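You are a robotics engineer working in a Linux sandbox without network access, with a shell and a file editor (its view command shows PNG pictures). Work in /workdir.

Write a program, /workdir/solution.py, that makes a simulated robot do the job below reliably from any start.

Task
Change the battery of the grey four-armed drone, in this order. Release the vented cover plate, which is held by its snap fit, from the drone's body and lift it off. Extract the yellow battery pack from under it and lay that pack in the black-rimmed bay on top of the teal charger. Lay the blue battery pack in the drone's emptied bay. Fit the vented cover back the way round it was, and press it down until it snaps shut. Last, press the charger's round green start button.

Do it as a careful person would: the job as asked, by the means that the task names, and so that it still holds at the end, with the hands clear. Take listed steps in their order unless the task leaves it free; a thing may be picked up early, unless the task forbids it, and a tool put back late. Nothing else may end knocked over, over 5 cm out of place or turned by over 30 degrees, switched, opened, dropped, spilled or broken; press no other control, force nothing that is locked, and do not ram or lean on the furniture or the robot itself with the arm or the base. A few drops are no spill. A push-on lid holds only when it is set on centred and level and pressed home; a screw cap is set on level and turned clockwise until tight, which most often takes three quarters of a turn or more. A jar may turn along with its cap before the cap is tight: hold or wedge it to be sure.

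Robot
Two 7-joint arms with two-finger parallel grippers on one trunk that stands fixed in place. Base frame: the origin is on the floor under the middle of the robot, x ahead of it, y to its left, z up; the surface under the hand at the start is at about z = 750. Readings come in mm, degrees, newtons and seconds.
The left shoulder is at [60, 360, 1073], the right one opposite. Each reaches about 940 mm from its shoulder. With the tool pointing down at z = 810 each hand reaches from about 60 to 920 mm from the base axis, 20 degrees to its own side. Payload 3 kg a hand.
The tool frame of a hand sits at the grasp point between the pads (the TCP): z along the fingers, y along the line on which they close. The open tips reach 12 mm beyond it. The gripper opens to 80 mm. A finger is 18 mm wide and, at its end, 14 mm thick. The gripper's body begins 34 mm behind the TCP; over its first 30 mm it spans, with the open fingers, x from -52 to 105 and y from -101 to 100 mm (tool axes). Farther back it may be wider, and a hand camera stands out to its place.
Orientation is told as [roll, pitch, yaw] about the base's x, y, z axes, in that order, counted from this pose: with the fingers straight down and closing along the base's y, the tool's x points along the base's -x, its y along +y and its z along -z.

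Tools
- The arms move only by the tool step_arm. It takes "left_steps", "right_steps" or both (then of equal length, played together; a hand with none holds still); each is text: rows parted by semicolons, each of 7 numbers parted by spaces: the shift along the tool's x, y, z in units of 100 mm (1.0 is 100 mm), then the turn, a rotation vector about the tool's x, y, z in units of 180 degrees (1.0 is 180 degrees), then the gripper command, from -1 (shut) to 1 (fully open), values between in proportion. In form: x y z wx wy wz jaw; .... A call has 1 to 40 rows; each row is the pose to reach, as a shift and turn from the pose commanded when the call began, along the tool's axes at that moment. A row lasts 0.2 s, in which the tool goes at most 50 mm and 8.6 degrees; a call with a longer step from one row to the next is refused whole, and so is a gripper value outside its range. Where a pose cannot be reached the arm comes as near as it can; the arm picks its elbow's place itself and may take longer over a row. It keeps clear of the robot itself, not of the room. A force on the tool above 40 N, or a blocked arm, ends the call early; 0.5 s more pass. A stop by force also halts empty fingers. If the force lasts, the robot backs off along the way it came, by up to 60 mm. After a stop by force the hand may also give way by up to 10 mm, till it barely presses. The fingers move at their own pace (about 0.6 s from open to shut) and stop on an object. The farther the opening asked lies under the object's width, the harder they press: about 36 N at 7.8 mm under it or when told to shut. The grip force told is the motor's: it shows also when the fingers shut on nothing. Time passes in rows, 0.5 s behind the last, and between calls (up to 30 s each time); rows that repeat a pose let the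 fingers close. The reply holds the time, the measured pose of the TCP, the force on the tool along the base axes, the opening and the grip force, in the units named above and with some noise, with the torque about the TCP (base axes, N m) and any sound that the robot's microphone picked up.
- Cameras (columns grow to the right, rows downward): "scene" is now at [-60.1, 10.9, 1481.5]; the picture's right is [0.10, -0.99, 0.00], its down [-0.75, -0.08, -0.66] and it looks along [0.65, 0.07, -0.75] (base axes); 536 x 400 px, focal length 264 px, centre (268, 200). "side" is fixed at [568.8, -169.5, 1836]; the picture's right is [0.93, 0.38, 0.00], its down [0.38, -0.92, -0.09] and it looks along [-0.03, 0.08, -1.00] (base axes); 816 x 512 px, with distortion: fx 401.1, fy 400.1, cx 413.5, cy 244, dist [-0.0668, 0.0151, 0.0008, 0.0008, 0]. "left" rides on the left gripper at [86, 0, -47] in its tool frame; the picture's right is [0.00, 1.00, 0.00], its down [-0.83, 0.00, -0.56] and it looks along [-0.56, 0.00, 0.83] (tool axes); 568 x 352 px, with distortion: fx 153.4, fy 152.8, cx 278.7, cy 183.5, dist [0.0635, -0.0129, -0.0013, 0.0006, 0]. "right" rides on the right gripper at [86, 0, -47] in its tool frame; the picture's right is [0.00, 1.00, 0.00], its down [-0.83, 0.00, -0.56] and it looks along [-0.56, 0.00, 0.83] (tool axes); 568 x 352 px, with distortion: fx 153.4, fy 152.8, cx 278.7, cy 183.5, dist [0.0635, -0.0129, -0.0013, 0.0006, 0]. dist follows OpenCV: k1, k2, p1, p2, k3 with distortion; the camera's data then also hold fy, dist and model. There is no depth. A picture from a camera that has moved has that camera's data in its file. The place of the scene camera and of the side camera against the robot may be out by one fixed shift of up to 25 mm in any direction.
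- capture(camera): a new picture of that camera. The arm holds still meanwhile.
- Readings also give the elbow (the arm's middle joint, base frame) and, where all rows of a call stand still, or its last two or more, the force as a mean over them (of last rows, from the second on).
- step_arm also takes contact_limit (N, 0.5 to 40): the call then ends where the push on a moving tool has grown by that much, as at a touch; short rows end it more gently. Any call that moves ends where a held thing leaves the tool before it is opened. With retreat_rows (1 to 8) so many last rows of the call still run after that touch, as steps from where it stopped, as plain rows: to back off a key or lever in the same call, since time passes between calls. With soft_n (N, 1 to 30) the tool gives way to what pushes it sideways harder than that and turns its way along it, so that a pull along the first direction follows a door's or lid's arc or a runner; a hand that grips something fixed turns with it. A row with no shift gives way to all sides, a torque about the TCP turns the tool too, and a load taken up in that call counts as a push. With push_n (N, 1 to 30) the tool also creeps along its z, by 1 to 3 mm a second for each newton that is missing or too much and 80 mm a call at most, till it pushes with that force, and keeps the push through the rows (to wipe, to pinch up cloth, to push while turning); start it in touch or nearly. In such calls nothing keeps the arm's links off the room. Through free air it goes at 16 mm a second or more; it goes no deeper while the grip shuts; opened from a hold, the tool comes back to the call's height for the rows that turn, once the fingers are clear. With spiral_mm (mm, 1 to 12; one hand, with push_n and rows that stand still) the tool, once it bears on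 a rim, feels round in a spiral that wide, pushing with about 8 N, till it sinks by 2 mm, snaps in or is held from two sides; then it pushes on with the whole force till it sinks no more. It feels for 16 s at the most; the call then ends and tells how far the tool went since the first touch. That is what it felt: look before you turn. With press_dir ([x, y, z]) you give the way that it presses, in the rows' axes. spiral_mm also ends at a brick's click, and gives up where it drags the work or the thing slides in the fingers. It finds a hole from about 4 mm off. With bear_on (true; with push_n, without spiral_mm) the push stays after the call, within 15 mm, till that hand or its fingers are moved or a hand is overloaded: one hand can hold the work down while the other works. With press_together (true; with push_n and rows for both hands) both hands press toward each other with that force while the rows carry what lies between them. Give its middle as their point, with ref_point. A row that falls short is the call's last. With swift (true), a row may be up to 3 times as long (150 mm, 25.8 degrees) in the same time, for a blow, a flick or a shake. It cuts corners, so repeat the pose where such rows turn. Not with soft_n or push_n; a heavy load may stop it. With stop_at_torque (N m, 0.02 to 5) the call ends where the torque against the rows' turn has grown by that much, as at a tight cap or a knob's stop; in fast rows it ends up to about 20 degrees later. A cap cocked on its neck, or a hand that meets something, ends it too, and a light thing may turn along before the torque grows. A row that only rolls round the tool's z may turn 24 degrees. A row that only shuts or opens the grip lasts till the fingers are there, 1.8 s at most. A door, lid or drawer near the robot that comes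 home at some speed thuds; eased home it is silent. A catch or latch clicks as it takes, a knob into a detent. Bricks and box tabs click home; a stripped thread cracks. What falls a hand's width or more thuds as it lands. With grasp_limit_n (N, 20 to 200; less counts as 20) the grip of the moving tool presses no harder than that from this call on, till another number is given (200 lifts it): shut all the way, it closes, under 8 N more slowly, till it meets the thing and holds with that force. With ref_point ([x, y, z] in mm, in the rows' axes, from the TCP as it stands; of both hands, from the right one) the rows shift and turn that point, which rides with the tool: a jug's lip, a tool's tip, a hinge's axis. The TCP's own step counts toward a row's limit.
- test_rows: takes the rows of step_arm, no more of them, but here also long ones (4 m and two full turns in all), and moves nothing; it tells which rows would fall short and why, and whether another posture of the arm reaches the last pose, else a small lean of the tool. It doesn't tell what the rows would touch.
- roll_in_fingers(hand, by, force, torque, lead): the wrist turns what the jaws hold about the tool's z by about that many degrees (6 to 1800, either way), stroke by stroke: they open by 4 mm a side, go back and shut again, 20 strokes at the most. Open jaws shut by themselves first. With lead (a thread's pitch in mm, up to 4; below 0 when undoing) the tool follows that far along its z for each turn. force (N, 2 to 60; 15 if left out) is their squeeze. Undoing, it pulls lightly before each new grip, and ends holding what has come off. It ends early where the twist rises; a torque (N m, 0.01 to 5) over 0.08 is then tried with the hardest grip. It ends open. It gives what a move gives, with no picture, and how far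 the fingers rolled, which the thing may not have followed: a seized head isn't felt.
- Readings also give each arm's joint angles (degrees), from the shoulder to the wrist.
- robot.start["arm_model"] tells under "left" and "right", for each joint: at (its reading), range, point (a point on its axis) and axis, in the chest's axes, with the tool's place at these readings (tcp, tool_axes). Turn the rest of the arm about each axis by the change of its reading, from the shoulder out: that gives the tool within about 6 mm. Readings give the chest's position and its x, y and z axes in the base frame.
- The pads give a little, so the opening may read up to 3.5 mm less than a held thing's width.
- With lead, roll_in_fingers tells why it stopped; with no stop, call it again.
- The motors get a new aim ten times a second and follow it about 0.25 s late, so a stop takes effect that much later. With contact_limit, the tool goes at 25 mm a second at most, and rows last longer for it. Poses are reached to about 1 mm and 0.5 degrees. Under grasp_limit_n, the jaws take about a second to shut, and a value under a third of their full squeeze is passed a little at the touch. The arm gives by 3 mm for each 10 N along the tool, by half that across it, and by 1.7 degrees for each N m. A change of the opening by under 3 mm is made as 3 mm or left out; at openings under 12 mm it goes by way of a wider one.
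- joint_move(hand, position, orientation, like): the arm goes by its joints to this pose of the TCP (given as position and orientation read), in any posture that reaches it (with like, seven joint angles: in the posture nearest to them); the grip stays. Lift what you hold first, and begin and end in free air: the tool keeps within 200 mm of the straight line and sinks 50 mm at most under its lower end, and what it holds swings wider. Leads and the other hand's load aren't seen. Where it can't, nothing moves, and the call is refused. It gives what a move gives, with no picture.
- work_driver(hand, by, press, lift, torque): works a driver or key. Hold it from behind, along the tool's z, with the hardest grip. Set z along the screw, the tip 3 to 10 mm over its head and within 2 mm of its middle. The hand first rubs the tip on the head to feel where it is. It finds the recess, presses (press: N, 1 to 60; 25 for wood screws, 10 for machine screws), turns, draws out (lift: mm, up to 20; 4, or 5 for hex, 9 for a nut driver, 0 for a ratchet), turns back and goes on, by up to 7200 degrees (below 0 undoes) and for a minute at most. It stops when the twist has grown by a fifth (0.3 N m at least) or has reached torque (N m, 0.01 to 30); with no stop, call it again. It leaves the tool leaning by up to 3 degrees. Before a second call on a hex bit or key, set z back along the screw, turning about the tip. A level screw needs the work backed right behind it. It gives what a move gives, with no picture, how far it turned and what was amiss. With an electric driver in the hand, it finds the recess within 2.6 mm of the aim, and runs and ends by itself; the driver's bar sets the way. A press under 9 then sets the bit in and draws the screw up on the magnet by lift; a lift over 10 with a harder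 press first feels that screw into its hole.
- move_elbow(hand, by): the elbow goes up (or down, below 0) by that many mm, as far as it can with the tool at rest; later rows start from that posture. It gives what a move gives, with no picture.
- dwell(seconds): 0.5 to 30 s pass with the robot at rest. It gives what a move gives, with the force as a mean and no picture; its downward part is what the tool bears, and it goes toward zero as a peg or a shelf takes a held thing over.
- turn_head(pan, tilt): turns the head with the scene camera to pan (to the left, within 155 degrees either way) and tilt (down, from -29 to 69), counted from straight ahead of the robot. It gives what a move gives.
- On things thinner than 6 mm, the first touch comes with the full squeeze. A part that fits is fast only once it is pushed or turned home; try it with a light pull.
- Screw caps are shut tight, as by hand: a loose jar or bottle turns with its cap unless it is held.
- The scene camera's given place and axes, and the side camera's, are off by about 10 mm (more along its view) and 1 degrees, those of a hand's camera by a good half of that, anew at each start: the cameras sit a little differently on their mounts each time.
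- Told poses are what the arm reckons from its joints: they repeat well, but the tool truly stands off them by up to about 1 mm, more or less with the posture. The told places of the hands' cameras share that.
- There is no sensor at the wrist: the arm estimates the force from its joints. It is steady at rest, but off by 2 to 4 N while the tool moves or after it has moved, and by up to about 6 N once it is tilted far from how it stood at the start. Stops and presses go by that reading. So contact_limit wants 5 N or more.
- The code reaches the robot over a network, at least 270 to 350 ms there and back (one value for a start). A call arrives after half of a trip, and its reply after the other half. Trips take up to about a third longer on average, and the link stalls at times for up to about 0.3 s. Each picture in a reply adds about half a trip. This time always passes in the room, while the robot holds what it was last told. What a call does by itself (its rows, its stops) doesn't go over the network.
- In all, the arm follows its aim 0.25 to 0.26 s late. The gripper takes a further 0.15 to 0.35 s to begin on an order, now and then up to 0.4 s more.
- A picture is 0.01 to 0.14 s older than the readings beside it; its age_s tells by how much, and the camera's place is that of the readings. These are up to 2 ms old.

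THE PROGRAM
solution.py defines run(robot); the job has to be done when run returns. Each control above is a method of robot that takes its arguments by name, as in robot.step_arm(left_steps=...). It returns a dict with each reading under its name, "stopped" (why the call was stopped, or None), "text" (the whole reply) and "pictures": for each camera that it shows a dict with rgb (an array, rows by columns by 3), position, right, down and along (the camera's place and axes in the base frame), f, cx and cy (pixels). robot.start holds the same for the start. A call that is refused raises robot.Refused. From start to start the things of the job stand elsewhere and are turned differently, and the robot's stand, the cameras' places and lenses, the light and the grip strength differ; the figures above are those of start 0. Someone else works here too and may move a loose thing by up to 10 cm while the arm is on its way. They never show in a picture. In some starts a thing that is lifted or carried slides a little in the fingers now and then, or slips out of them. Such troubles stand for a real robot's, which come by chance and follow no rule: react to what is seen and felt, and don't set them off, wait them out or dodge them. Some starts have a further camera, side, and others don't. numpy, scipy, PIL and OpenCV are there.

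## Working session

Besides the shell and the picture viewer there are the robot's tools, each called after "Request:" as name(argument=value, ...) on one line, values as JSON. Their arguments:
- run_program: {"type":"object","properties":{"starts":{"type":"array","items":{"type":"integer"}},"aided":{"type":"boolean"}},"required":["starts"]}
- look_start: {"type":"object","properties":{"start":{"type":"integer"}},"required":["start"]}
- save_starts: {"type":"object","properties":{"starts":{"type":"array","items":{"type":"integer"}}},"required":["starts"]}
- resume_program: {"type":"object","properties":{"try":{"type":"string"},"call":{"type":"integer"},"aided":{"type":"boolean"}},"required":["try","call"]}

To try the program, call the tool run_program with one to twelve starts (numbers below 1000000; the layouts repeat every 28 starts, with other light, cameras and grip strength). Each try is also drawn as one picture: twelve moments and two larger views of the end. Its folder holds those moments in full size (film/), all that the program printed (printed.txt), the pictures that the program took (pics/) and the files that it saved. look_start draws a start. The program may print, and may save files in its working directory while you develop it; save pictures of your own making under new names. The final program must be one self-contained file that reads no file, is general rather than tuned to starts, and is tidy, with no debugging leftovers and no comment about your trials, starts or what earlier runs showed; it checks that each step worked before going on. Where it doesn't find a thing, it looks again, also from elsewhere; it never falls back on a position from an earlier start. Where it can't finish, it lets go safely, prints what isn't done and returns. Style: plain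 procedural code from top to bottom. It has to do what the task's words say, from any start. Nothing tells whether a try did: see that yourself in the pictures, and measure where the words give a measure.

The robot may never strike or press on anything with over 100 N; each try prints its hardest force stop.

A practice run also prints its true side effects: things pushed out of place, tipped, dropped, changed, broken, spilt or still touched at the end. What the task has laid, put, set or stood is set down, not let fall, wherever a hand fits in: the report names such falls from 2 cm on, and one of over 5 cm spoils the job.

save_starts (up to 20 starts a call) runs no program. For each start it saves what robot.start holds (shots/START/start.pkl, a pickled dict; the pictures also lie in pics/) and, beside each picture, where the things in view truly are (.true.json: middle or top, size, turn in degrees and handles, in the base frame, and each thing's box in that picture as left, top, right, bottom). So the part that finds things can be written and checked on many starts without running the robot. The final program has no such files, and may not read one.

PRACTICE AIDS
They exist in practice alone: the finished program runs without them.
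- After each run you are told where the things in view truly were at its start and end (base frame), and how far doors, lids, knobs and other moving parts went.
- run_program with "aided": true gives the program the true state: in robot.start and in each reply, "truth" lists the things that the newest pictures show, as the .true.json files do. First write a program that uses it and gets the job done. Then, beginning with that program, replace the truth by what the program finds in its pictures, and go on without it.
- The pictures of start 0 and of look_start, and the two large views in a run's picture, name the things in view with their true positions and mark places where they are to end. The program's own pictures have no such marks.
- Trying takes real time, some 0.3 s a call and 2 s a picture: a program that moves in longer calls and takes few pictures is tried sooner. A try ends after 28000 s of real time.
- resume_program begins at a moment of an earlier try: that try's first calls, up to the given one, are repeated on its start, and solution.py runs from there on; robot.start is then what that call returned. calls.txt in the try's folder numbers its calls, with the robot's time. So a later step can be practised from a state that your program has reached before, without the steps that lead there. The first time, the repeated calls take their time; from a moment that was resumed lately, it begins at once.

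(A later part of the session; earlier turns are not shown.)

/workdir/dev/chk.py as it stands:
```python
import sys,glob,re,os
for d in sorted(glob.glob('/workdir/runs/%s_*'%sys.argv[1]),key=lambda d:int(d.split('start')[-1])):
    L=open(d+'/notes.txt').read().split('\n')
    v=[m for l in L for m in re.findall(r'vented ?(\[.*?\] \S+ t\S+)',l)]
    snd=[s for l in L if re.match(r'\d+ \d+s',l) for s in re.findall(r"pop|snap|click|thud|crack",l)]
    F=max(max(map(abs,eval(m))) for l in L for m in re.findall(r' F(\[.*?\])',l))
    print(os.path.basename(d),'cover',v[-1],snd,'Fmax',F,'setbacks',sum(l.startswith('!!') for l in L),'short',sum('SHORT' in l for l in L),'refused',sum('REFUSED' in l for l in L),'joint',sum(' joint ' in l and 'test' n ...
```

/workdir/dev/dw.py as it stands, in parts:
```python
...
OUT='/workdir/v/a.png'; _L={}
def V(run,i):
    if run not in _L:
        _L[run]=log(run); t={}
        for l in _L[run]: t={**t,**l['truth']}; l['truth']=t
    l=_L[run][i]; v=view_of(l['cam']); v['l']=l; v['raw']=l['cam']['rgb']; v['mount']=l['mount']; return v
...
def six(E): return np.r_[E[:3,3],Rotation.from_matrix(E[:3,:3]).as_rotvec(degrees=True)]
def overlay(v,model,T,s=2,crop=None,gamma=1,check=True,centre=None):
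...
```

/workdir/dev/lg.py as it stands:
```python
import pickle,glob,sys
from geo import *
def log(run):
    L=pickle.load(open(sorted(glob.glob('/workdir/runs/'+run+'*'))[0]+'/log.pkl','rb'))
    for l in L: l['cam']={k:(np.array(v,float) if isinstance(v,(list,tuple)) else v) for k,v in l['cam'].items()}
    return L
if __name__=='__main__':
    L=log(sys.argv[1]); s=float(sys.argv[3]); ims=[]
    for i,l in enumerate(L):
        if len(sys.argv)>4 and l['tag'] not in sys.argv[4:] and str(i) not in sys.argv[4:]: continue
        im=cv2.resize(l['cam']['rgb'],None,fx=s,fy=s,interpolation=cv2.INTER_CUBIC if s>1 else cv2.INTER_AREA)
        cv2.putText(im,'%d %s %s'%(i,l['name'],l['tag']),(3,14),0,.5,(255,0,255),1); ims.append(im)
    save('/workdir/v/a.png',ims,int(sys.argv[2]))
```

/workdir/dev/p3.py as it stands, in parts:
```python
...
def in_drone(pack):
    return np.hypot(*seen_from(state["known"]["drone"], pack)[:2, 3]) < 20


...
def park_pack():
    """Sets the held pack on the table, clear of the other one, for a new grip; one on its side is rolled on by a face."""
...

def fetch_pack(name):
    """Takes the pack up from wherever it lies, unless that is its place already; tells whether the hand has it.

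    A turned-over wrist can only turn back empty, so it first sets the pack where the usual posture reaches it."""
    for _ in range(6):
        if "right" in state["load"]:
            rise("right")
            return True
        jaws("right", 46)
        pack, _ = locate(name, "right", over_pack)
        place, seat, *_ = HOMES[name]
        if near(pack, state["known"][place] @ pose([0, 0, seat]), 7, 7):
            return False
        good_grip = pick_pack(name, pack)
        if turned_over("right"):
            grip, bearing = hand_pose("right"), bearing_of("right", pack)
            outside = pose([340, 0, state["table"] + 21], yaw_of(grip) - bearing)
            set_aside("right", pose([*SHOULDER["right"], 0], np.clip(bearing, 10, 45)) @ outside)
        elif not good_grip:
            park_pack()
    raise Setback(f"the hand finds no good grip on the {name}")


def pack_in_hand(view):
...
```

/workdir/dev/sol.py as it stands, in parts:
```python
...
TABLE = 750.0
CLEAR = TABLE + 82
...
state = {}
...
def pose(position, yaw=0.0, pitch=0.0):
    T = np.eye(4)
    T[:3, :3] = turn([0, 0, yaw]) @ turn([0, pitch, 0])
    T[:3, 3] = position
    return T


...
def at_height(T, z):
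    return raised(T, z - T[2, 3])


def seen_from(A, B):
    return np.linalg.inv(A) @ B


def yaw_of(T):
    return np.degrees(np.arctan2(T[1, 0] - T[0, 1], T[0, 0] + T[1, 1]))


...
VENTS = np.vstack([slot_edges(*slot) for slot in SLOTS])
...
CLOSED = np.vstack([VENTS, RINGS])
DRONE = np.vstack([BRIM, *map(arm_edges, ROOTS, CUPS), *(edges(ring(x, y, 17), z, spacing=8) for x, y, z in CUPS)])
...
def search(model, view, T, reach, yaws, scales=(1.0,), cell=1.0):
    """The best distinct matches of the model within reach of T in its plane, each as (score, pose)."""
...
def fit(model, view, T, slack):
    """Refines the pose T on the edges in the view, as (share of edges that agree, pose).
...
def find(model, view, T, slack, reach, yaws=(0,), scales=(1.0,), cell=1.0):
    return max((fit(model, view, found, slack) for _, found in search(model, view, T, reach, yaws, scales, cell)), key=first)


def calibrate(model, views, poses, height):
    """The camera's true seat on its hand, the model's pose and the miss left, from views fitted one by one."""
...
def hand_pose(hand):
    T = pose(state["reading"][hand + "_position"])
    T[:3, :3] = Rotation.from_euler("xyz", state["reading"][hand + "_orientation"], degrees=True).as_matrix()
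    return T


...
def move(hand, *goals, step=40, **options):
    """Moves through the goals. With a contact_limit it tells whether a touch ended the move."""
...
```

```bash
cd /workdir; cat dev/p2.py; cat dev/dw.py; cat dev/dbg.py; cat dev/build.sh; ls
```

```text
def look(camera):
    view = view_of(state["robot"].capture(camera=camera)["pictures"][camera])
    return {**view, "mount": state["mount"][camera]}


# ---------------------------------------------------------------- arms

def hand_pose(hand):
    T = pose(state["reading"][hand + "_position"])
    T[:3, :3] = Rotation.from_euler("xyz", state["reading"][hand + "_orientation"], degrees=True).as_matrix()
    return T


def bearing_of(hand, T):
    dx, dy = T[:2, 3] - SHOULDER[hand]
    return np.degrees(np.arctan2(dy, dx))


def wrist_twist(hand, T):
    """How far the wrist is turned from the middle of its range at this pose."""
    return (yaw_of(T) - bearing_of(hand, T) - (55 if hand == "right" else -55) + 180) % 360 - 180


def wrist_yaw(hand, T):
    return wrist_twist(hand, T) + bearing_of(hand, T) + (55 if hand == "right" else -55)


def rows_through(hand, goals, step):
    here = last = hand_pose(hand)
    to_tool = DOWN @ here[:3, :3].T
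    rows = []
    for goal in goals:
        ends = []
        for T in (last, goal):
            yaw = wrist_yaw(hand, T)
            ends.append(np.r_[T[:3, 3], yaw, Rotation.from_matrix(turn([0, 0, -yaw]) @ T[:3, :3]).as_rotvec(degrees=True)])
        change = ends[1] - ends[0]
        count = int(max(np.linalg.norm(change[:3]) / step, np.linalg.norm(change[3:]) / 7.5)) + 1
        for x in np.linspace(ends[0], ends[1], count + 1)[1:]:
            spin = Rotation.from_matrix(to_tool @ turn([0, 0, x[3]]) @ turn(x[4:]) @ DOWN).as_rotvec()
            rows.append([*to_tool @ (x[:3] - here[:3, 3]) / 100, *spin / np.pi])
        last = goal
    return rows


def steps_of(hand, rows):
    jaw = state["jaw"][hand] / 40 - 1
    return {hand + "_steps": "; ".join(" ".join("%.5f" % value for value in [*row, jaw]) for row in rows[:40])}


def take_reply(hand, reply):
    """Keeps the readings and what the sounds tell, and notices a load that has left a hand."""
    state["reading"] = reply
    for sound in re.findall("pop|snap|click", str(reply.get("heard"))):
        if sound == "click":
            state["clicked"] = True
        else:
            state["latched"] = sound == "snap"
    for side, (name, grasped) in list(state["load"].items()):
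        if reply[side + "_opening"] < 12:
            del state["load"][side]
            state["known"][name] = at_height(levelled(hand_pose(side) @ grasped), state["table"] + 20)
            if side == hand:
                raise Setback(f"the {name} slipped out of the fingers")


def play(hand, rows, **options):
    take_reply(hand, state["robot"].step_arm(**steps_of(hand, rows), **options))
    return state["reading"]["stopped"]


def opening(hand):
    return state["reading"][hand + "_opening"]


def jaws(hand, width, **options):
    if width > 0:
        state["load"].pop(hand, None)
    state["jaw"][hand] = width
    play(hand, [[0] * 6] * 4, **options)
    return opening(hand)


def move(hand, *goals, step=40, **options):
    """Moves through the goals. With a contact_limit it tells whether a touch ended the move."""
    for goal in goals:
        for _ in range(4):
            rows = rows_through(hand, [goal], step)
            stopped = play(hand, rows, **options)
            if stopped and "left the tool" in stopped:
                play(hand, [[0] * 6] * 4)
            elif stopped and "contact_limit" in options:
                return True
            elif stopped:
                raise Setback(f"the {hand} arm was stopped: {stopped}")
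            elif len(rows) <= 40:
                break
        if not near(hand_pose(hand), goal, 8, 4):
            raise Setback(f"the {hand} arm can't reach that far")
    return False


def settle(hand, goal):
    """Moves to the goal and takes up what is left of the way."""
    move(hand, goal, step=20)
    if not near(hand_pose(hand), goal, 0.5, 0.3):
        move(hand, goal)


def rise(hand, z=CLEAR):
    if hand_pose(hand)[2, 3] < z - 3:
        move(hand, at_height(hand_pose(hand), z), step=15)


def outward(hand, T):
    """The level direction from the shoulder to T, and the distance."""
    out = np.r_[T[:2, 3] - SHOULDER[hand], 0]
    return out / np.linalg.norm(out), np.linalg.norm(out)


def drawn_in(hand, goal):
    """The goal, brought nearer to the shoulder if it would stretch the arm."""
    out, reach = outward(hand, goal)
    return pose(out * min(0, 775 - reach)) @ goal


def leaned(hand, goal):
    """The goal, leaned outward if it is so near the shoulder that the arm would meet the trunk."""
    out, reach = outward(hand, goal)
    lean = np.clip((300 - reach) / 9, 0, 15)
    T = raised(goal, lean / 6)
    T[:3, :3] = turn(np.cross(UP, out) * lean) @ goal[:3, :3]
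    return T


def cramped(hand, goal):
    """Whether the goal is so near the shoulder that it takes the posture with the wrist turned over."""
    return outward(hand, goal)[1] < 310


def in_reach(hand, goal):
    return "every row is in reach" in state["robot"].test_rows(**steps_of(hand, rows_through(hand, [goal], 45)))["text"]


def turned_over(hand):
    joints = state["reading"][hand + "_joint angles"]
    return abs(joints[4]) > 110 and joints[5] < -8


def posture_suits(hand, goal):
    joints = state["reading"][hand + "_joint angles"]
    return turned_over(hand) == cramped(hand, goal) and abs(joints[2]) < 158 and -205 < joints[6] < 115


def swing(hand, goal):
    """Goes by the joints, in the posture that suits the goal if that can be had; tells whether it got there."""
    bearing = bearing_of(hand, goal)
    roll = (bearing - wrist_yaw(hand, goal)) * (1 if hand == "right" else -1)
    wrist = (-155, -20, (roll + 380) % 360 - 225) if cramped(hand, goal) else (0, 25, roll)
    like = [float(angle) for angle in (bearing, 12, 0, 152, *wrist[:2], np.clip(wrist[2], -200, 110))]
    angles = Rotation.from_matrix(goal[:3, :3]).as_euler("xyz", degrees=True)
    for options in ({"like": like}, {}):
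        with suppress(state["robot"].Refused):
            take_reply(hand, state["robot"].joint_move(hand=hand, position=goal[:3, 3].tolist(), orientation=angles.tolist(), **options))
            return near(hand_pose(hand), goal, 8, 4)
    return False


def travel(hand, goal):
    """Goes to the goal over the top of the things on the table."""
    rise(hand)
    over = at_height(goal, max(goal[2, 3], CLEAR))
    straight = in_reach(hand, over)
    if not (straight and posture_suits(hand, goal)):
        if in_reach(hand, at_height(hand_pose(hand), CLEAR + 25)):
            rise(hand, CLEAR + 25)
        if not swing(hand, at_height(goal, max(goal[2, 3], CLEAR + 25))) and not straight:
            raise Setback(f"the {hand} arm finds no way there")
    if not near(hand_pose(hand), over, 3, 2):
        move(hand, over, step=30 if hand in state["load"] else 45)
    if goal[2, 3] < CLEAR - 3:
        move(hand, goal, step=15)


def reached(hand, goal):
    """Travels to the goal and tells whether the arm got there; only a lost load counts as a setback."""
    laden = hand in state["load"]
    try:
        travel(hand, goal)
    except Setback:
        if laden and hand not in state["load"]:
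            raise
        return False
    return True


def set_down(hand, goal):
    """Lowers the load toward the goal till it touches, lets it go and lifts the fingers off it."""
    name, grasped = state["load"][hand]
    move(hand, goal, step=3, contact_limit=6)
    state["known"][name] = levelled(hand_pose(hand) @ grasped)
    jaws(hand, min(80, opening(hand) + 21))
    move(hand, raised(hand_pose(hand), 23), step=20)


def set_aside(hand, goal):
    """Sets the load down a short way off, for a better grip on it, and comes back."""
    start = hand_pose(hand)
    move(hand, raised(start, 18), raised(goal, 20), step=20)
    set_down(hand, raised(goal, -1))
    move(hand, at_height(start, CLEAR), step=20)


from sol import *
from lg import log
from geo import save
import pickle,glob,sys
np.set_printoptions(precision=2,suppress=True,linewidth=200)
OUT='/workdir/v/a.png'; _L={}
def V(run,i):
    if run not in _L:
        _L[run]=log(run); t={}
        for l in _L[run]: t={**t,**l['truth']}; l['truth']=t
    l=_L[run][i]; v=view_of(l['cam']); v['l']=l; v['raw']=l['cam']['rgb']; v['mount']=l['mount']; return v
def N(run): V(run,0); return len(_L[run])
def handT(v):
    r=v['l']['reading']; h=v['l']['name']; T=pose(r[h+'_position']); T[:3,:3]=Rotation.from_euler('xyz',r[h+'_orientation'],degrees=True).as_matrix(); return T
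def six(E): return np.r_[E[:3,3],Rotation.from_matrix(E[:3,:3]).as_rotvec(degrees=True)]
def overlay(v,model,T,s=2,crop=None,gamma=1,check=True,centre=None):
    im=cv2.resize((255*(v['raw']/255.)**gamma).astype(np.uint8),None,fx=s,fy=s,interpolation=cv2.INTER_CUBIC)
    if model is not None:
        P=project(v,T,model[:,:3]); px,ac,f=measure(model,v,T,1); ok=f&(abs(((P-px)*ac).sum(1))<1)
        for p,o in zip(P,ok): cv2.circle(im,tuple(((p+.5)*s-.5).round().astype(int)),1,(0,255,0) if o or not check else (255,0,0),-1)
    if crop:
        c=(project(v,T,np.zeros((1,3)))[0] if centre is None else np.array(centre))*s; im=cv2.getRectSubPix(im,crop,tuple(map(float,c)))
    return im


# ==== DEBUG
import pickle, time
np.set_printoptions(precision=1, suppress=True, linewidth=220)
NOTES=[]; LOG=[]; TRUTH={}; SNAP={}; COUNT=[0]
def _six(T): return np.r_[T[:3,3],Rotation.from_matrix(T[:3,:3]).as_euler('xyz',degrees=True)]
def _fmt(x):
    if isinstance(x,np.ndarray) and x.shape==(4,4): return str(_six(x))
    if isinstance(x,tuple): return ' '.join(_fmt(y) for y in x)
    if isinstance(x,float): return '%.2f'%x
    if isinstance(x,dict) or callable(x) or (isinstance(x,np.ndarray) and x.ndim>1): return ''
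    return str(x)
def _wrap(name):
    f=globals()[name]
    def g(*a,**k):
        t=time.time(); r=f(*a,**k); NOTES.append('    %s(%s) -> %s  %.1fs'%(name,_fmt(tuple(x for x in a if isinstance(x,str))),_fmt(r),time.time()-t)); return r
    globals()[name]=g
for _n in ('spot','recognise','study_drone','cover_in_hand','pack_in_hand'): _wrap(_n)
class _Robot:
    def __init__(s,r): s.r=r; s.Refused=r.Refused; s.start=r.start
    def __getattr__(s,n):
        f=getattr(s.r,n)
        def g(**k):
            COUNT[0]+=1
            try: r=f(**k)
            except s.r.Refused as e: NOTES.append('%d REFUSED %s %s'%(COUNT[0],n,str(e)[:200])); raise
            TRUTH.update({x['name']:x for x in r.get('truth',[])})
            if n=='capture':
                c=k['camera']; LOG.append(dict(tag=str(COUNT[0]),name=c,cam=r['pictures'][c],truth=dict(TRUTH),mount=state['mount'][c],reading={a:b for a,b in state['reading'].items() if a not in('pictures','truth')}))
                NOTES.append('%d capture %s #%d '%(COUNT[0],c,len(LOG)-1)+' '.join('%s%s %s t%s'%(x['name'][:7],x.get('centre',x.get('top')),x.get('yaw'),x.get('tilt')) for x in r.get('truth',[]) if 'pack' in x['name'] or 'cover' in x['name'] or 'drone battery' in x['name']).replace('.0',''))
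            elif n=='test_rows':
                if 'every row' not in r['text']: NOTES.append('%d test %s'%(COUNT[0],r['text'][:160]))
            else:
                h=k.get('hand') or ('left' if 'left_steps' in k else 'right')
                NOTES.append('%d %.0fs %s %s %s %s F%s o%.1f j%s %s %s'%(COUNT[0],r['t'],n[:5],h,r[h+'_position'],r[h+'_orientation'],r[h+'_force'],r[h+'_opening'],[int(j) for j in r[h+'_joint angles']],r.get('heard') or '',(r['stopped'] or '')[:70]+(' SHORT' if 'out of reach' in r['text'] else '')))
            return r
        return g
def _step(words,f):
    def g():
        SNAP[COUNT[0]]=pickle.dumps({k:v for k,v in state.items() if k not in('robot','reading')}); NOTES.append('== %s @%d'%(words,COUNT[0]))
        try: f()
        except Setback as e: NOTES.append('!! %s'%e); raise
    return words,g
STEPS=[_step(*s) for s in STEPS]
_run=run
def run(robot):
    try: _run(_Robot(robot))
    finally:
        open('notes.txt','w').write('\n'.join(NOTES)); pickle.dump(LOG,open('log.pkl','wb')); pickle.dump(SNAP,open('snap.pkl','wb'))
#!/bin/sh
cd /workdir/dev; cat p0.py p1.py p2.py p3.py > sol.py; cat sol.py $@ > ../solution.py; python3 -c "import sol" && wc -l sol.py
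dev
pics
runs
shots
solution.py
start0
v
```

```bash
cd /workdir/dev; ls ../runs | tail -15; cat > /tmp/s74.py <<'EOF'
import sys; sys.path.insert(0,'/workdir/dev')
from dw import *
run='051_start74'
T=pose([364.1,169.8,802.8],-101.5)
views,poses,mount=[],[],np.zeros(6)
ims=[]
for i in (6,7,8):
    v=V(run,i); v['mount']=mount
    if not views: T=search(DRONE, v, T, 130, range(0, 360, 4), (0.9, 1, 1.1), 3)[0][1]
    agree, seen = find(VENTS, v, T, [5, 5, 5, 2, 2, 3], 14, (-4, -2, 0, 2, 4), np.geomspace(0.88, 1.12, 9))
    print(i,agree,six(seen))
    ims.append(overlay(v,VENTS,seen,2,(700,600)))
    views.append(v); poses.append(fit(CLOSED, v, seen, [1] * 6)[1])
    mount, T, miss = calibrate(CLOSED, views, poses, TABLE + 54)
    print(mount,six(T),miss)
cv2.imwrite(OUT,np.hstack(ims)[...,::-1])
EOF
python3 /tmp/s74.py
```

```text
046_start65
047_start65
048_start65
049_start66
050_start66
051_start65
051_start69
051_start71
051_start72
051_start73
051_start74
051_start75
051_start76
051_start77
051_start78
6 0.9920634920634921 [ 363.25  161.5   804.6     1.14   -0.27 -102.16]
[ 0.   -0.11  0.59  0.09 -0.51 -0.09] [ 363.2   160.07  804.08    0.99   -0.77 -102.31] 0.11752323901163063
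7 0.9973544973544973 [ 363.    160.12  804.78    0.49    0.02 -102.38]
[ 0.    1.65  1.45  0.54 -0.65  0.33] [ 363.8   160.02  804.21    0.04    0.02 -102.82] 0.16115615736103445
8 0.6481481481481481 [ 357.23  161.33  801.22   -0.12    1.55 -102.7 ]
[ 1.04 -3.02 -0.78 -0.81 -0.75  0.12] [ 361.97  160.69  805.42    1.27   -0.95 -102.61] 0.21184949380077925
```

View /workdir/v/a.png

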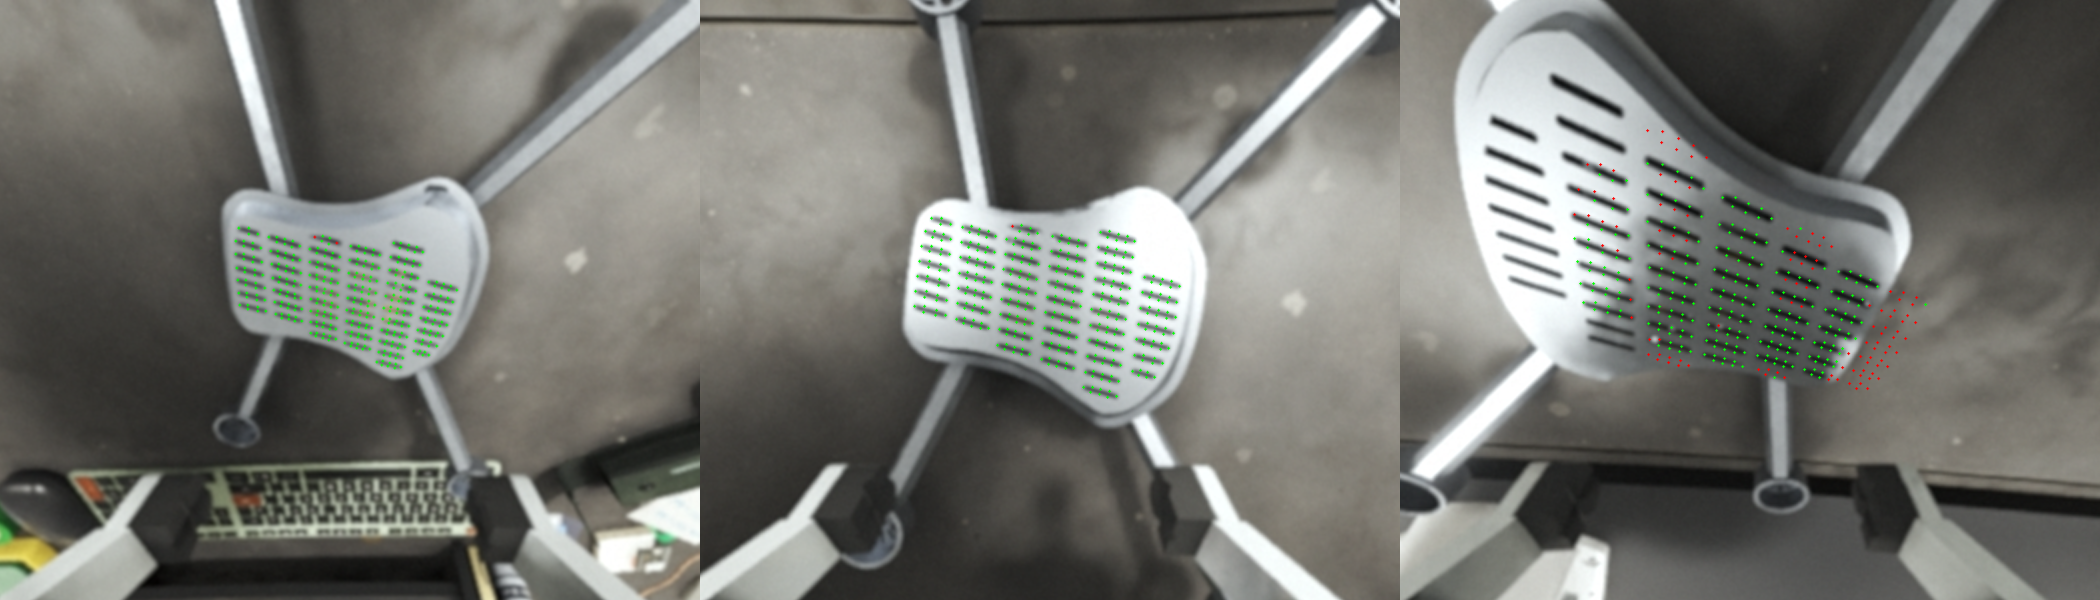

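```bash
cd /workdir/dev; sed -i 's/\[5, 5, 5, 2, 2, 3\], 14, (-4, -2, 0, 2, 4), np.geomspace(0.88, 1.12, 9))/[5, 5, 5, 2, 2, 3], 35, (-4, -2, 0, 2, 4), np.geomspace(0.88, 1.12, 9))/' p3.py; sed -i 's/\[5, 5, 5, 2, 2, 3\], 14,/[5, 5, 5, 2, 2, 3], 35,/' /tmp/s74.py; ./build.sh dbg.py; python3 /tmp/s74.py; cd ..; python3 dev/c.py 051 77 '== lay the yellow' 90
```

```text
1142 sol.py
6 0.9920634920634921 [ 363.25  161.5   804.6     1.14   -0.27 -102.16]
[ 0.   -0.11  0.59  0.09 -0.51 -0.09] [ 363.2   160.07  804.08    0.99   -0.77 -102.31] 0.11752323901163063
7 0.9973544973544973 [ 363.    160.12  804.78    0.49    0.02 -102.38]
[ 0.    1.65  1.45  0.54 -0.65  0.33] [ 363.8   160.02  804.21    0.04    0.02 -102.82] 0.16115615736103445
8 0.9285714285714286 [ 363.67  179.42  803.95   -0.03   -0.14 -102.73]
[ 9.89  2.07  1.57  0.58 -0.7   0.15] [ 364.19  169.67  804.16   -0.02   -0.   -102.63] 0.22234952148281908
== lay the yellow pack in the charger @55
56 R 437 -151 874.3|0 0 100  o45.9  
58 R 365 169 841.3|-0 0 78  o45.9  
59 right #11 y[363,169,790] -90 t0 b[342,-260,760] -178 t0 v[384,396,803] -91 t1
 (yellow pack) -> 1.27 [363.4 168.9 800.6 0. -0. -89.7] 0.3s
61 R 363 169 841.1|0 -0 91  o45.9  
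62 right #12
 (yellow pack) -> 1.46 [363.4 168.8 800.6 -0. -0. -89.7] 0.3s
63 R 364 168 831.5|0 0 90  o45.9  
64 right #13
 (yellow pack) -> 1.44 [363.3 168.7 800.6 -0. -0. -89.6] 1.6s
65 R 364 169 831.8|0 -0 90  o45.9  
66 R 363 169 801.6|0 -0 90  o45.9  
67 R 363 169 801.7|0 -0 90  o25.4  
68 R 363 169 832.3|0 -0 90  o0.0  held thing left the tool; t
!! the yellow pack slipped out of the fingers
== lay the yellow pack in the charger @68
69 R 363 169 832.1|0 -0 90  o46.2  
71 right #14 y[361,169,766] -99 t90 d[363,169,753] -101 t
 (yellow pack) -> 0.76 [362. 163.7 773.6 0. 0. -99.8] 17.5s
73 R 410 175 842.0|-0 0 80  o46.2  
74 right #15
 (yellow pack) -> 1.15 [362.2 169.9 773.6 -0. -0. 80.7] 4.9s
76 R 409 182 841.8|-0 0 81  o46.2  
77 right #16
 (yellow pack) -> 1.16 [362.1 169.9 773.6 -0. -0. 80.8] 3.1s
78 R 362 170 805.4|0 -0 81  o46.2  
79 right #17
 (yellow pack) -> 0.76 [363.9 168.1 773.6 -0. -0. 80.7] 18.3s
80 R 364 169 804.6|-0 0 80  o46.2  
81 R 364 168 804.9|0 -0 81  o46.2  
82 R 364 168 799.2|0 -0 80  o46.2  force on the tool changed b
83 R 364 168 804.2|0 -0 80 F4,-0,2 o46.2  
84 R 364 168 804.2|0 -0 80 F4,-0,2 o32.1  
85 R 364 169 805.3|0 -0 80  o32.1  
86 R 365 168 805.3|-0 0 81  o32.1  
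87 R 364 168 792.6|-0 0 81  o32.1  force on the tool changed b
88 R 364 167 804.6|-0 0 81 F2,-0,4 o32.1  
89 R 364 167 804.7|-0 0 81 F1,-0,4 o79.9  
90 R 364 168 804.5|0 -0 170  o79.9  
91 R 363 168 804.6|0 0 171  o79.9  
92 R 364 168 792.4|-0 -0 171  o79.9  force on the tool changed b
93 R 364 168 805.1|0 -0 171  o79.9  
!! there is no room for the fingers round the yellow pack
== lay the yellow pack in the charger @93
94 R 364 168 805.0|0 -0 171  o45.9  
95 R 364 168 831.8|0 -0 171  o45.9  
97 R 361 169 832.2|-0 -0 80  o45.9  
98 right #18 y[361,169,766] -100 t90
 (yellow pack) -> 0.83 [365.3 175.2 773.6 0. 0. 80.9] 15.6s
100 R 413 189 841.6|0 0 81  o45.9  
101 right #19
 (yellow pack) -> 1.20 [362.3 169.5 773.6 -0. -0. 80.6] 3.3s
102 R 363 169 805.1|-0 -0 81  o45.9  
103 right #20
 (yellow pack) -> 0.76 [364.6 172.4 773.6 -0. -0. 80.6] 14.7s
104 R 364 173 804.0|0 0 81  o45.9  
105 R 365 173 805.2|0 -0 81  o45.9  
106 R 364 173 799.2|0 0 80  o45.9  force on the tool changed b
107 R 365 172 804.4|-0 0 80  o45.9  
108 R 365 173 804.3|0 0 80  o32.1  
109 R 365 172 805.5|0 0 80  o32.1  
110 R 365 172 804.1|0 0 80  o32.1  
111 R 364 173 792.6|0 0 80  o32.1  force on the tool changed b
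112 R 365 172 804.9|-0 0 80  o32.1  
113 R 364 172 804.8|0 0 81  o79.9  
114 R 364 172 804.9|0 -0 171 F1,-2,4 o79.9  
115 R 365 173 792.6|0 -0 170  o79.9  force on the tool changed b
116 R 365 173 804.2|0 -0 170  o79.9  
!! there is no room for the fingers round the yellow pack
== lay the yellow pack in the charger @116
117 R 365 173 804.1|0 -0 170  o45.9  
118 R 365 172 832.6|0 -0 170  o45.9  
120 R 361 169 831.6|-0 -0 80  o45.9  
121 right #21
 (yellow pack) -> 0.77 [364.8 171. 773.6 0. -0. 81. ] 12.6s
123 R 413 185 842.5|0 -0 81  o45.9  
124 right #22
 (yellow pack) -> 1.23 [362.1 169.4 773.6 -0. 0. 80.5] 1.4s
125 R 362 169 804.4|0 0 80  o45.9  
126 right #23
 (yellow pack) -> 0.89 [359.2 171. 781.4 0.8 -12.1 80.9] 13.5s
!! the yellow pack isn't where it was a moment ago
== lay the yellow pack in the charger @126
127 R 362 169 804.5|0 0 80  o45.9  
128 R 362 169 831.6|0 0 80  o45.9  
130 R 359 171 832.6|-0 0 81  o45.9  
131 right #24
 (yellow pack) -> 1.08 [352.6 143.4 807.1 -1.2 -8.9 -99.9] 11.4s
133 R 353 144 846.7|0 0 80  o45.9  
```

```bash
cd /workdir; python3 dev/chk.py 051
```

```text
051_start65 cover [368, 169, 797] -89 t0 ['pop', 'snap', 'click'] Fmax 3.7 setbacks 1 short 0 refused 0 joint 1
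051_start69 cover [368, 120, 797] -90 t0 ['pop', 'snap', 'click'] Fmax 3.8 setbacks 1 short 0 refused 0 joint 2
051_start71 cover [370, 171, 797] -90 t0 ['pop', 'snap', 'click'] Fmax 10.0 setbacks 1 short 0 refused 0 joint 3
051_start72 cover [420, 169, 797] -89 t0 ['pop', 'snap', 'click'] Fmax 6.2 setbacks 0 short 0 refused 0 joint 1
051_start73 cover [368, 170, 797] -88 t0 ['pop', 'snap', 'click'] Fmax 4.4 setbacks 0 short 0 refused 0 joint 3
051_start74 cover [369, 171, 796] -90 t0 [] Fmax 4.6 setbacks 8 short 0 refused 0 joint 0
051_start75 cover [369, 121, 797] -89 t0 ['pop', 'snap', 'click'] Fmax 5.9 setbacks 0 short 0 refused 0 joint 1
051_start76 cover [368, 119, 797] -90 t0 ['pop', 'snap', 'click'] Fmax 4.2 setbacks 0 short 0 refused 0 joint 1
051_start77 cover [384, 396, 803] -91 t1 ['pop'] Fmax 4.4 setbacks 8 short 0 refused 2 joint 0
051_start78 cover [418, 170, 797] -89 t0 ['pop', 'snap', 'click'] Fmax 3.6 setbacks 1 short 0 refused 0 joint 1
```

```bash
cd /workdir; for d in runs/0[2-5]*; do f=$d/notes.txt; [ -f $f ] || f=$(find $d -name notes.txt | head -1); [ -n "$f" ] && grep -n -B1 "left the tool" $f | grep -v '^--' | cut -c1-120 | sed "s|^|$(basename $d) |" ; done 2>/dev/null | awk '{print $1,$2,$4,$5,$6,$7,$8,$11}' | head -120; ls runs/051_start77
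```

```text
026_start14 104-102 step_ right [408.7, -335.3, 831.6] 30.0]
026_start14 105:104 step_ right [414.2, -136.1, 831.6] 93.0]
026_start17 66-69 step_ right [363.8, 168.3, 832.1] 89.1]
026_start17 67:71 step_ right [377.3, -34.0, 833.5] 89.2]
026_start17 84-85 step_ right [360.2, 9.5, 832.3] 78.1]
026_start17 85:87 step_ right [369.4, -78.6, 832.0] 81.7]
026_start17 144-137 step_ right [333.9, -108.7, 771.4] 158.5]
026_start17 145:138 step_ right [334.3, -109.2, 832.0] 158.5]
026_start3 49-54 step_ left [361.3, 140.4, 832.5] -100.7]
026_start3 50:55 step_ left [368.3, 278.8, 832.2] -100.5]
029_start17 153-147 step_ left [371.5, 365.7, 832.0] -101.1]
029_start17 154:149 step_ left [362.7, 234.1, 831.4] -100.6]
029_start3 44-49 step_ left [361.7, 141.1, 831.7] -100.8]
029_start3 45:50 step_ left [367.1, 260.1, 831.6] -100.6]
029_start3 115-111 step_ right [232.6, -299.3, 785.7] -178.2]
029_start3 116:112 step_ right [351.8, -258.7, 784.5] -178.3]
030_start17 125-124 step_ right [337.8, -164.3, 832.2] 153.2]
030_start17 126:126 step_ right [358.5, -32.3, 831.3] 126.5]
030_start17 144-141 step_ right [351.7, -77.3, 771.5] 134.8]
030_start17 145:142 step_ right [352.1, -77.5, 820.4] 134.8]
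031_start28 126-121 step_ left [421.9, 366.9, 832.4] -100.4]
031_start28 127:122 step_ left [415.0, 277.7, 832.4] -100.6]
031_start33 125-120 step_ left [374.9, 367.2, 832.1] -101.8]
031_start33 126:121 step_ left [365.8, 260.2, 832.4] -101.2]
031_start37 99-98 step_ right [364.5, -0.7, 833.1] 120.2]
031_start37 100:100 step_ right [367.1, 64.2, 835.8] 105.6]
031_start39 72-75 step_ right [363.9, 166.7, 831.9] 89.4]
031_start39 73:77 step_ right [393.9, -201.2, 831.4] 90.0]
031_start39 89-90 step_ right [391.2, -155.5, 832.7] 89.5]
031_start39 90:92 step_ right [401.0, -278.5, 831.0] 89.9]
033_start33 3-119 step_ left [374.7, 367.2, 832.3] -101.8]
033_start33 4:120 step_ left [366.6, 264.3, 831.6] -101.6]
035_start29 67-187 step_ left [437.8, 325.0, 773.4] -103.6]
035_start29 68:188 step_ left [437.7, 325.0, 773.4] -103.6]
037_start33 6-121 step_ left [372.6, 364.7, 809.5] -100.9]
037_start33 7:122 step_ left [372.3, 281.1, 809.4] -100.8]
037_start33 35-146 step_ left [372.0, 299.7, 762.9] -95.4]
037_start33 36:147 step_ left [371.1, 299.7, 792.5] -95.3]
038_start33 1-117 step_ right [433.6, -150.5, 873.0] 99.9]
038_start33 2:118 step_ left [388.1, 342.2, 797.5] -101.7]
039_start42 66-69 step_ right [413.0, 118.6, 832.0] 89.6]
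039_start42 67:71 step_ right [443.2, -102.6, 832.6] 89.6]
039_start42 83-84 step_ right [438.5, -57.0, 831.6] 90.1]
039_start42 84:86 step_ right [464.2, -261.9, 832.0] 90.1]
039_start42 159-150 step_ left [418.8, 196.5, 833.2] -100.2]
039_start42 160:151 step_ left [416.6, 167.1, 831.8] -100.0]
039_start46 45-50 step_ left [361.5, 141.4, 823.5] -100.3]
039_start46 46:51 step_ left [361.9, 142.1, 822.8] -100.3]
039_start46 203-205 step_ right [300.0, -200.7, 856.7] 130.1]
039_start46 204:206 joint right [352.5, -87.2, 872.4] 129.2]
040_start50 134- -> [-29.7 -0.7 0.8 6.8 2.2s
040_start50 135:129 step_ left [411.5, 140.2, 814.5] -97.9]
041_start61 96-94 step_ right [437.7, -205.7, 831.8] -157.6]
041_start61 97:96 step_ right [365.3, -0.4, 832.0] 119.8]
041_start63 108-106 step_ right [251.3, -72.2, 771.5] -159.1]
041_start63 109:107 step_ right [252.0, -71.6, 815.6] -159.1]
041_start65 65-68 step_ right [365.5, 167.9, 832.1] 89.8]
041_start65 66:70 step_ right [403.1, -136.6, 831.4] 89.9]
041_start67 106-104 step_ right [343.1, -238.2, 770.6] 139.8]
041_start67 107:105 step_ right [343.6, -239.0, 820.6] 139.8]
041_start67 127-124 step_ right [344.9, -237.9, 770.1] 140.6]
041_start67 128:125 step_ right [344.8, -238.4, 820.8] 140.6]
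041_start69 139-134 step_ left [364.2, 127.2, 833.5] -100.5]
041_start69 140:135 step_ left [356.2, 91.3, 833.1] -100.6]
041_start69 243-224 step_ left [367.1, 84.2, 833.9] -108.1]
041_start69 244:225 step_ left [364.2, 127.3, 833.9] -100.5]
042_start65 53-116 step_ right [466.6, -80.8, 832.1] -171.9]
042_start65 54:118 step_ right [366.7, -0.7, 832.6] 119.6]
044_start65 154-226 step_ right [330.4, -260.9, 770.8] 89.2]
044_start65 155:227 step_ right [330.4, -261.1, 832.2] 89.3]
044_start65 371-431 step_ right [607.1, -102.6, 831.2] 92.6]
044_start65 372:433 step_ right [604.4, -101.7, 832.4] 168.6]
045_start65 32-85 step_ right [418.6, -251.1, 771.1] 91.8]
045_start65 33:86 step_ right [418.7, -251.0, 831.8] 91.8]
045_start65 87-136 step_ right [425.1, -313.6, 832.6] 179.8]
045_start65 88:138 step_ right [449.5, -177.7, 831.9] 126.0]
046_start65 32-85 step_ right [422.8, -250.1, 771.4] 6.1]
046_start65 33:86 step_ right [423.2, -249.9, 831.6] 6.1]
047_start65 85- pack) -> 1.18 [ 426. 90.
047_start65 86:137 step_ right [426.5, -314.5, 798.7] -0.2]
047_start65 95-145 step_ right [425.9, -315.1, 766.4] 90.1]
047_start65 96:146 step_ right [426.4, -315.1, 818.0] 90.1]
047_start65 113-161 step_ right [425.5, -313.6, 765.9] 90.9]
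047_start65 114:162 step_ right [425.2, -313.9, 847.1] 91.1]
047_start65 195-238 step_ right [441.5, -24.2, 766.7] 94.6]
047_start65 196:239 step_ right [441.5, -24.0, 847.2] 94.5]
051_start65 65-68 step_ right [364.6, 168.8, 832.3] 90.9]
051_start65 66:70 step_ right [403.6, -137.3, 831.9] 90.6]
051_start69 66-69 step_ right [362.0, 119.8, 832.4] 87.7]
051_start69 67:71 step_ right [414.3, -160.0, 832.0] 89.2]
051_start71 125-124 step_ right [386.5, -261.1, 771.6] 88.6]
051_start71 126:125 step_ right [386.6, -260.8, 831.8] 88.6]
051_start71 162-158 step_ right [435.6, -151.3, 875.5] 100.3]
051_start71 163:159 step_ left [373.5, 282.5, 821.9] -101.7]
051_start77 64-67 step_ right [362.7, 169.0, 801.7] 90.5]
051_start77 65:68 step_ right [363.1, 169.0, 832.3] 90.4]
051_start78 65-68 step_ right [413.2, 171.3, 832.0] 90.9]
051_start78 66:70 step_ right [453.2, -88.1, 831.9] 90.7]
calls.txt
film
film.png
log.pkl
notes.txt
pics
printed.txt
snap.pkl
solution.py
```

```bash
cd /workdir/dev; python3 - <<'EOF'
s=open('p3.py').read()
s=s.replace('''def fetch_pack(name):
''','''def lift_across(pack):
    """Turns the held pack across the drone's bay as it rises, since the fingers couldn't get it out of there."""
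    angle = (yaw_of(seen_from(state["known"]["drone"], pack)) + 90) % 180 - 90
    twist = pose([0, 0, 0], np.sign(angle) * max(48 - abs(angle), 0))
    move("right", at_height(hand_pose("right") @ twist, CLEAR), step=15)


def fetch_pack(name):
''')
s=s.replace('''        elif not good_grip:
            park_pack()
    raise''','''        elif not good_grip:
            park_pack()
        elif in_drone(pack):
            lift_across(pack)
    raise''')
open('p3.py','w').write(s)
EOF
./build.sh dbg.py
```

```text
1151 sol.py
```

Request:
run_program(starts=[74,77,79,80,81,82,83,84,85,86,87,88], aided=true)

```text
start 74: the program ran to its end; ended at 296 s after 192 calls; force stops 0; side effects: none; picture: runs/052_start74/film.png
truly, at the start (base frame, mm): drone frame middle [365.0, 187.0, 780.0], turned -90.0 degrees; yellow battery pack middle [365.0, 169.0, 790.0], turned -90.0 degrees; charger bay top [812.0, -344.0, 780.0], turned -90.0 degrees; blue battery pack middle [300.0, -201.0, 760.0], turned -48.0 degrees; drone battery bay top [365.0, 169.0, 753.0], turned -102.0 degrees; charger start button middle [746.0, -420.0, 782.0], slid to -0.0 (shut 0.0, open 2.0); right alt key middle [567.0, 98.0, 755.0], slid to -0.0 (shut 0.0, open 1.0); comma key middle [584.0, 122.0, 756.0], slid to -0.0 (shut 0.0, open 1.0); space key middle [565.0, 167.0, 755.0], slid to -0.0 (shut 0.0, open 1.0); letter m key middle [584.0, 141.0, 756.0], slid to -0.0 (shut 0.0, open 1.0); dot key middle [585.0, 104.0, 756.0], slid to -0.0 (shut 0.0, open 1.0); menu key middle [568.0, 73.0, 755.0], slid to -0.0 (shut 0.0, open 1.0); letter n key middle [583.0, 159.0, 756.0], slid to -0.0 (shut 0.0, open 1.0); vented cover middle [369.0, 171.0, 796.0],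 turned -90.0 degrees; slash key middle [586.0, 85.0, 756.0], slid to -0.0 (shut 0.0, open 1.0); letter k key middle [602.0, 132.0, 757.0], slid to -0.0 (shut 0.0, open 1.0)
truly, at the end (base frame, mm): drone frame middle [363.0, 187.0, 780.0], turned -88.0 degrees; yellow battery pack middle [813.0, -344.0, 790.0], turned -90.0 degrees; charger bay top [812.0, -344.0, 780.0], turned -90.0 degrees; blue battery pack middle [362.0, 169.0, 763.0], turned -101.0 degrees; charger start button middle [746.0, -420.0, 782.0], slid to -0.0 (shut 0.0, open 2.0); brushless motor middle [498.0, -332.0, 762.0], turned -70.0 degrees; brushless motor middle [512.0, -381.0, 762.0], turned -25.0 degrees; brushless motor middle [549.0, -334.0, 762.0], turned 60.0 degrees; brushless motor middle [531.0, -426.0, 762.0], turned -170.0 degrees; orange propeller middle [505.0, -475.0, 753.0], turned -62.0 degrees; steel parts dish middle [638.0, -400.0, 771.0], turned -90.0 degrees; insulating tape middle [632.0, -225.0, 759.0], turned -90.0 degrees; red printed clip middle [430.0, 485.0, 763.0], turned -90.0 degrees; spare drone shell middle [421.0, 490.0, 765.0], turned -90.0 degrees; printed socket block middle [398.0, 515.0, 767.0], turned -90.0 degrees; orange propeller middle [523.0, -523.0, 753.0], turned 13.0 degrees
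truly, parts that move: charger start button slides from 0 (shut) to 2 (open) mm: -0 at the start, -0 to 1.7 on the way, -0 at the end; right alt key slides from 0 (shut) to 1 (open) mm: -0 at the start, -0 to -0 on the way, -0 at the end; comma key slides from 0 (shut) to 1 (open) mm: -0 at the start, -0 to -0 on the way, -0 at the end; space key slides from 0 (shut) to 1 (open) mm: -0 at the start, -0 to -0 on the way, -0 at the end; letter m key slides from 0 (shut) to 1 (open) mm: -0 at the start, -0 to -0 on the way, -0 at the end; dot key slides from 0 (shut) to 1 (open) mm: -0 at the start, -0 to -0 on the way, -0 at the end; menu key slides from 0 (shut) to 1 (open) mm: -0 at the start, -0 to -0 on the way, -0 at the end; letter n key slides from 0 (shut) to 1 (open) mm: -0 at the start, -0 to -0 on the way, -0 at the end
The battery is changed and the charger started.

start 77: the program ran to its end; ended at 371 s after 233 calls; force stops 0; side effects: none; picture: runs/052_start77/film.png
truly, at the start (base frame, mm): drone frame middle [365.0, 187.0, 780.0], turned -90.0 degrees; yellow battery pack middle [365.0, 169.0, 790.0], turned -90.0 degrees; charger bay top [812.0, -344.0, 780.0], turned -90.0 degrees; blue battery pack middle [342.0, -260.0, 760.0], turned -178.0 degrees; drone battery bay top [365.0, 169.0, 753.0], turned -102.0 degrees; charger start button middle [746.0, -420.0, 782.0], slid to -0.0 (shut 0.0, open 2.0); desktop computer middle [823.0, 88.0, 1091.0], turned -88.0 degrees; computer power button middle [785.0, 21.0, 897.0], slid to -0.0 (shut 0.0, open 2.0); earbud case lid middle [755.0, 60.0, 815.0], turned to -0.0 degrees (shut 0.0, open 110.0); monitor riser middle [803.0, 87.0, 819.0], turned -88.0 degrees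; earbud case middle [755.0, 38.0, 815.0], turned -88.0 degrees; brushless motor middle [512.0, -381.0, 762.0], turned -25.0 degrees; brushless motor middle [549.0, -334.0, 762.0], turned 60.0 degrees; brushless motor middle [498.0, -332.0, 762.0], turned -70.0 degrees; brushless motor middle [531.0, -426.0, 762.0], turned -170.0 degrees; f eight key middle [659.0, 128.0, 760.0], slid to -0.0 (shut 0.0, open 1.0)
truly, at the end (base frame, mm): drone frame middle [365.0, 186.0, 780.0], turned -90.0 degrees; yellow battery pack middle [812.0, -343.0, 790.0], turned -90.0 degrees; charger bay top [812.0, -344.0, 780.0], turned -90.0 degrees; blue battery pack middle [365.0, 168.0, 763.0], turned -102.0 degrees; drone battery bay top [365.0, 169.0, 753.0], turned -102.0 degrees; charger start button middle [746.0, -420.0, 782.0], slid to -0.0 (shut 0.0, open 2.0); brushless motor middle [498.0, -332.0, 762.0], turned -70.0 degrees; brushless motor middle [512.0, -381.0, 762.0], turned -25.0 degrees; brushless motor middle [549.0, -334.0, 762.0], turned 60.0 degrees; brushless motor middle [531.0, -426.0, 762.0], turned -170.0 degrees; orange propeller middle [505.0, -475.0, 753.0], turned -62.0 degrees; steel parts dish middle [638.0, -400.0, 771.0], turned -90.0 degrees; insulating tape middle [632.0, -225.0, 759.0], turned -90.0 degrees; red printed clip middle [430.0, 485.0, 763.0], turned -90.0 degrees; spare drone shell middle [421.0, 490.0, 765.0], turned -90.0 degrees; grey printed clip middle [414.0, 503.0, 762.0], turned -90.0 degrees
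truly, parts that move: charger start button slides from 0 (shut) to 2 (open) mm: -0 at the start, -0 to 1.6 on the way, -0 at the end; computer power button slides from 0 (shut) to 2 (open) mm: -0 at the start, -0 to -0 on the way, -0 at the end; earbud case lid turns from 0 (shut) to 110 (open) degrees: -0 at the start, -0 to -0 on the way, -0 at the end; f eight key slides from 0 (shut) to 1 (open) mm: -0 at the start, -0 to -0 on the way, -0 at the end; space key slides from 0 (shut) to 1 (open) mm: -0 at the start, -0 to -0 on the way, -0 at the end; right alt key slides from 0 (shut) to 1 (open) mm: -0 at the start, -0 to -0 on the way, -0 at the end; left alt key slides from 0 (shut) to 1 (open) mm: -0 at the start, -0 to -0 on the way, -0 at the end; letter n key slides from 0 (shut) to 1 (open) mm: -0 at the start, -0 to -0 on the way, -0 at the end
Trying to lay the yellow pack in the charger: the yellow pack slipped out of the fingers.
Trying to lay the yellow pack in the charger: the yellow pack slipped out of the fingers.
Trying to lay the blue pack in the drone: the blue pack slipped out of the fingers.
The battery is changed and the charger started.

start 79: the program ran to its end; ended at 297 s after 191 calls; force stops 0; side effects: none; picture: runs/052_start79/film.png
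truly, at the start (base frame, mm): drone frame middle [415.0, 137.0, 780.0], turned -90.0 degrees; yellow battery pack middle [415.0, 119.0, 790.0], turned -90.0 degrees; charger bay top [862.0, -394.0, 780.0], turned -90.0 degrees; blue battery pack middle [354.0, -370.0, 760.0], turned 125.0 degrees; drone battery bay top [415.0, 119.0, 753.0], turned -102.0 degrees; charger start button middle [796.0, -470.0, 782.0], slid to -0.0 (shut 0.0, open 2.0); vented cover middle [419.0, 121.0, 796.0], turned -90.0 degrees; right alt key middle [617.0, 48.0, 755.0], slid to -0.0 (shut 0.0, open 1.0); space key middle [615.0, 117.0, 755.0], slid to -0.0 (shut 0.0, open 1.0); menu key middle [618.0, 23.0, 755.0], slid to -0.0 (shut 0.0, open 1.0); comma key middle [634.0, 72.0, 756.0], slid to -0.0 (shut 0.0, open 1.0); dot key middle [635.0, 54.0, 756.0], slid to -0.0 (shut 0.0, open 1.0); letter m key middle [634.0, 91.0, 756.0], slid to -0.0 (shut 0.0, open 1.0); right control key middle [619.0, -2.0, 755.0], slid to -0.0 (shut 0.0, open 1.0); slash key middle [636.0, 35.0, 756.0], slid to -0.0 (shut 0.0, open 1.0); letter n key middle [633.0, 109.0, 756.0], slid to -0.0 (shut 0.0, open 1.0)
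truly, at the end (base frame, mm): drone frame middle [413.0, 138.0, 780.0], turned -89.0 degrees; yellow battery pack middle [862.0, -393.0, 790.0], turned -90.0 degrees; charger bay top [862.0, -394.0, 780.0], turned -90.0 degrees; blue battery pack middle [414.0, 120.0, 763.0], turned -102.0 degrees; charger start button middle [796.0, -470.0, 782.0], slid to -0.0 (shut 0.0, open 2.0); brushless motor middle [548.0, -382.0, 762.0], turned -70.0 degrees; brushless motor middle [562.0, -431.0, 762.0], turned -25.0 degrees; brushless motor middle [599.0, -384.0, 762.0], turned 60.0 degrees; brushless motor middle [581.0, -476.0, 762.0], turned -170.0 degrees; orange propeller middle [555.0, -525.0, 753.0], turned -62.0 degrees; steel parts dish middle [688.0, -450.0, 771.0], turned -90.0 degrees; insulating tape middle [682.0, -275.0, 759.0], turned -90.0 degrees; printed socket block middle [448.0, 465.0, 767.0], turned -90.0 degrees; grey printed clip middle [464.0, 453.0, 762.0], turned -90.0 degrees; red printed clip middle [480.0, 435.0, 763.0], turned -90.0 degrees; spare drone shell middle [471.0, 440.0, 765.0], turned -90.0 degrees
truly, parts that move: charger start button slides from 0 (shut) to 2 (open) mm: -0 at the start, -0 to 1.7 on the way, -0 at the end; right alt key slides from 0 (shut) to 1 (open) mm: -0 at the start, -0 to -0 on the way, -0 at the end; space key slides from 0 (shut) to 1 (open) mm: -0 at the start, -0 to -0 on the way, -0 at the end; menu key slides from 0 (shut) to 1 (open) mm: -0 at the start, -0 to -0 on the way, -0 at the end; comma key slides from 0 (shut) to 1 (open) mm: -0 at the start, -0 to -0 on the way, -0 at the end; dot key slides from 0 (shut) to 1 (open) mm: -0 at the start, -0 to -0 on the way, -0 at the end; letter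 m key slides from 0 (shut) to 1 (open) mm: -0 at the start, -0 to -0 on the way, -0 at the end; right control key slides from 0 (shut) to 1 (open) mm: -0 at the start, -0 to -0 on the way, -0 at the end
The battery is changed and the charger started.

start 80: the program ran to its end; ended at 257 s after 161 calls; force stops 0; side effects: none; picture: runs/052_start80/film.png
truly, at the start (base frame, mm): drone frame middle [365.0, 187.0, 780.0], turned -90.0 degrees; yellow battery pack middle [365.0, 169.0, 790.0], turned -90.0 degrees; charger bay top [812.0, -344.0, 780.0], turned -90.0 degrees; blue battery pack middle [408.0, -126.0, 760.0], turned -99.0 degrees; drone battery bay top [365.0, 169.0, 753.0], turned -102.0 degrees; charger start button middle [746.0, -420.0, 782.0], slid to -0.0 (shut 0.0, open 2.0); right alt key middle [567.0, 98.0, 755.0], slid to -0.0 (shut 0.0, open 1.0); comma key middle [584.0, 122.0, 756.0], slid to -0.0 (shut 0.0, open 1.0); dot key middle [585.0, 104.0, 756.0], slid to -0.0 (shut 0.0, open 1.0); letter m key middle [584.0, 140.0, 756.0], slid to -0.0 (shut 0.0, open 1.0); letter l key middle [603.0, 113.0, 757.0], slid to -0.0 (shut 0.0, open 1.0); slash key middle [586.0, 85.0, 756.0], slid to -0.0 (shut 0.0, open 1.0); letter k key middle [602.0, 132.0, 757.0], slid to -0.0 (shut 0.0, open 1.0); semicolon key middle [603.0, 95.0, 757.0], slid to -0.0 (shut 0.0, open 1.0); menu key middle [568.0, 73.0, 755.0], slid to -0.0 (shut 0.0, open 1.0); letter n key middle [583.0, 159.0, 756.0], slid to -0.0 (shut 0.0, open 1.0)
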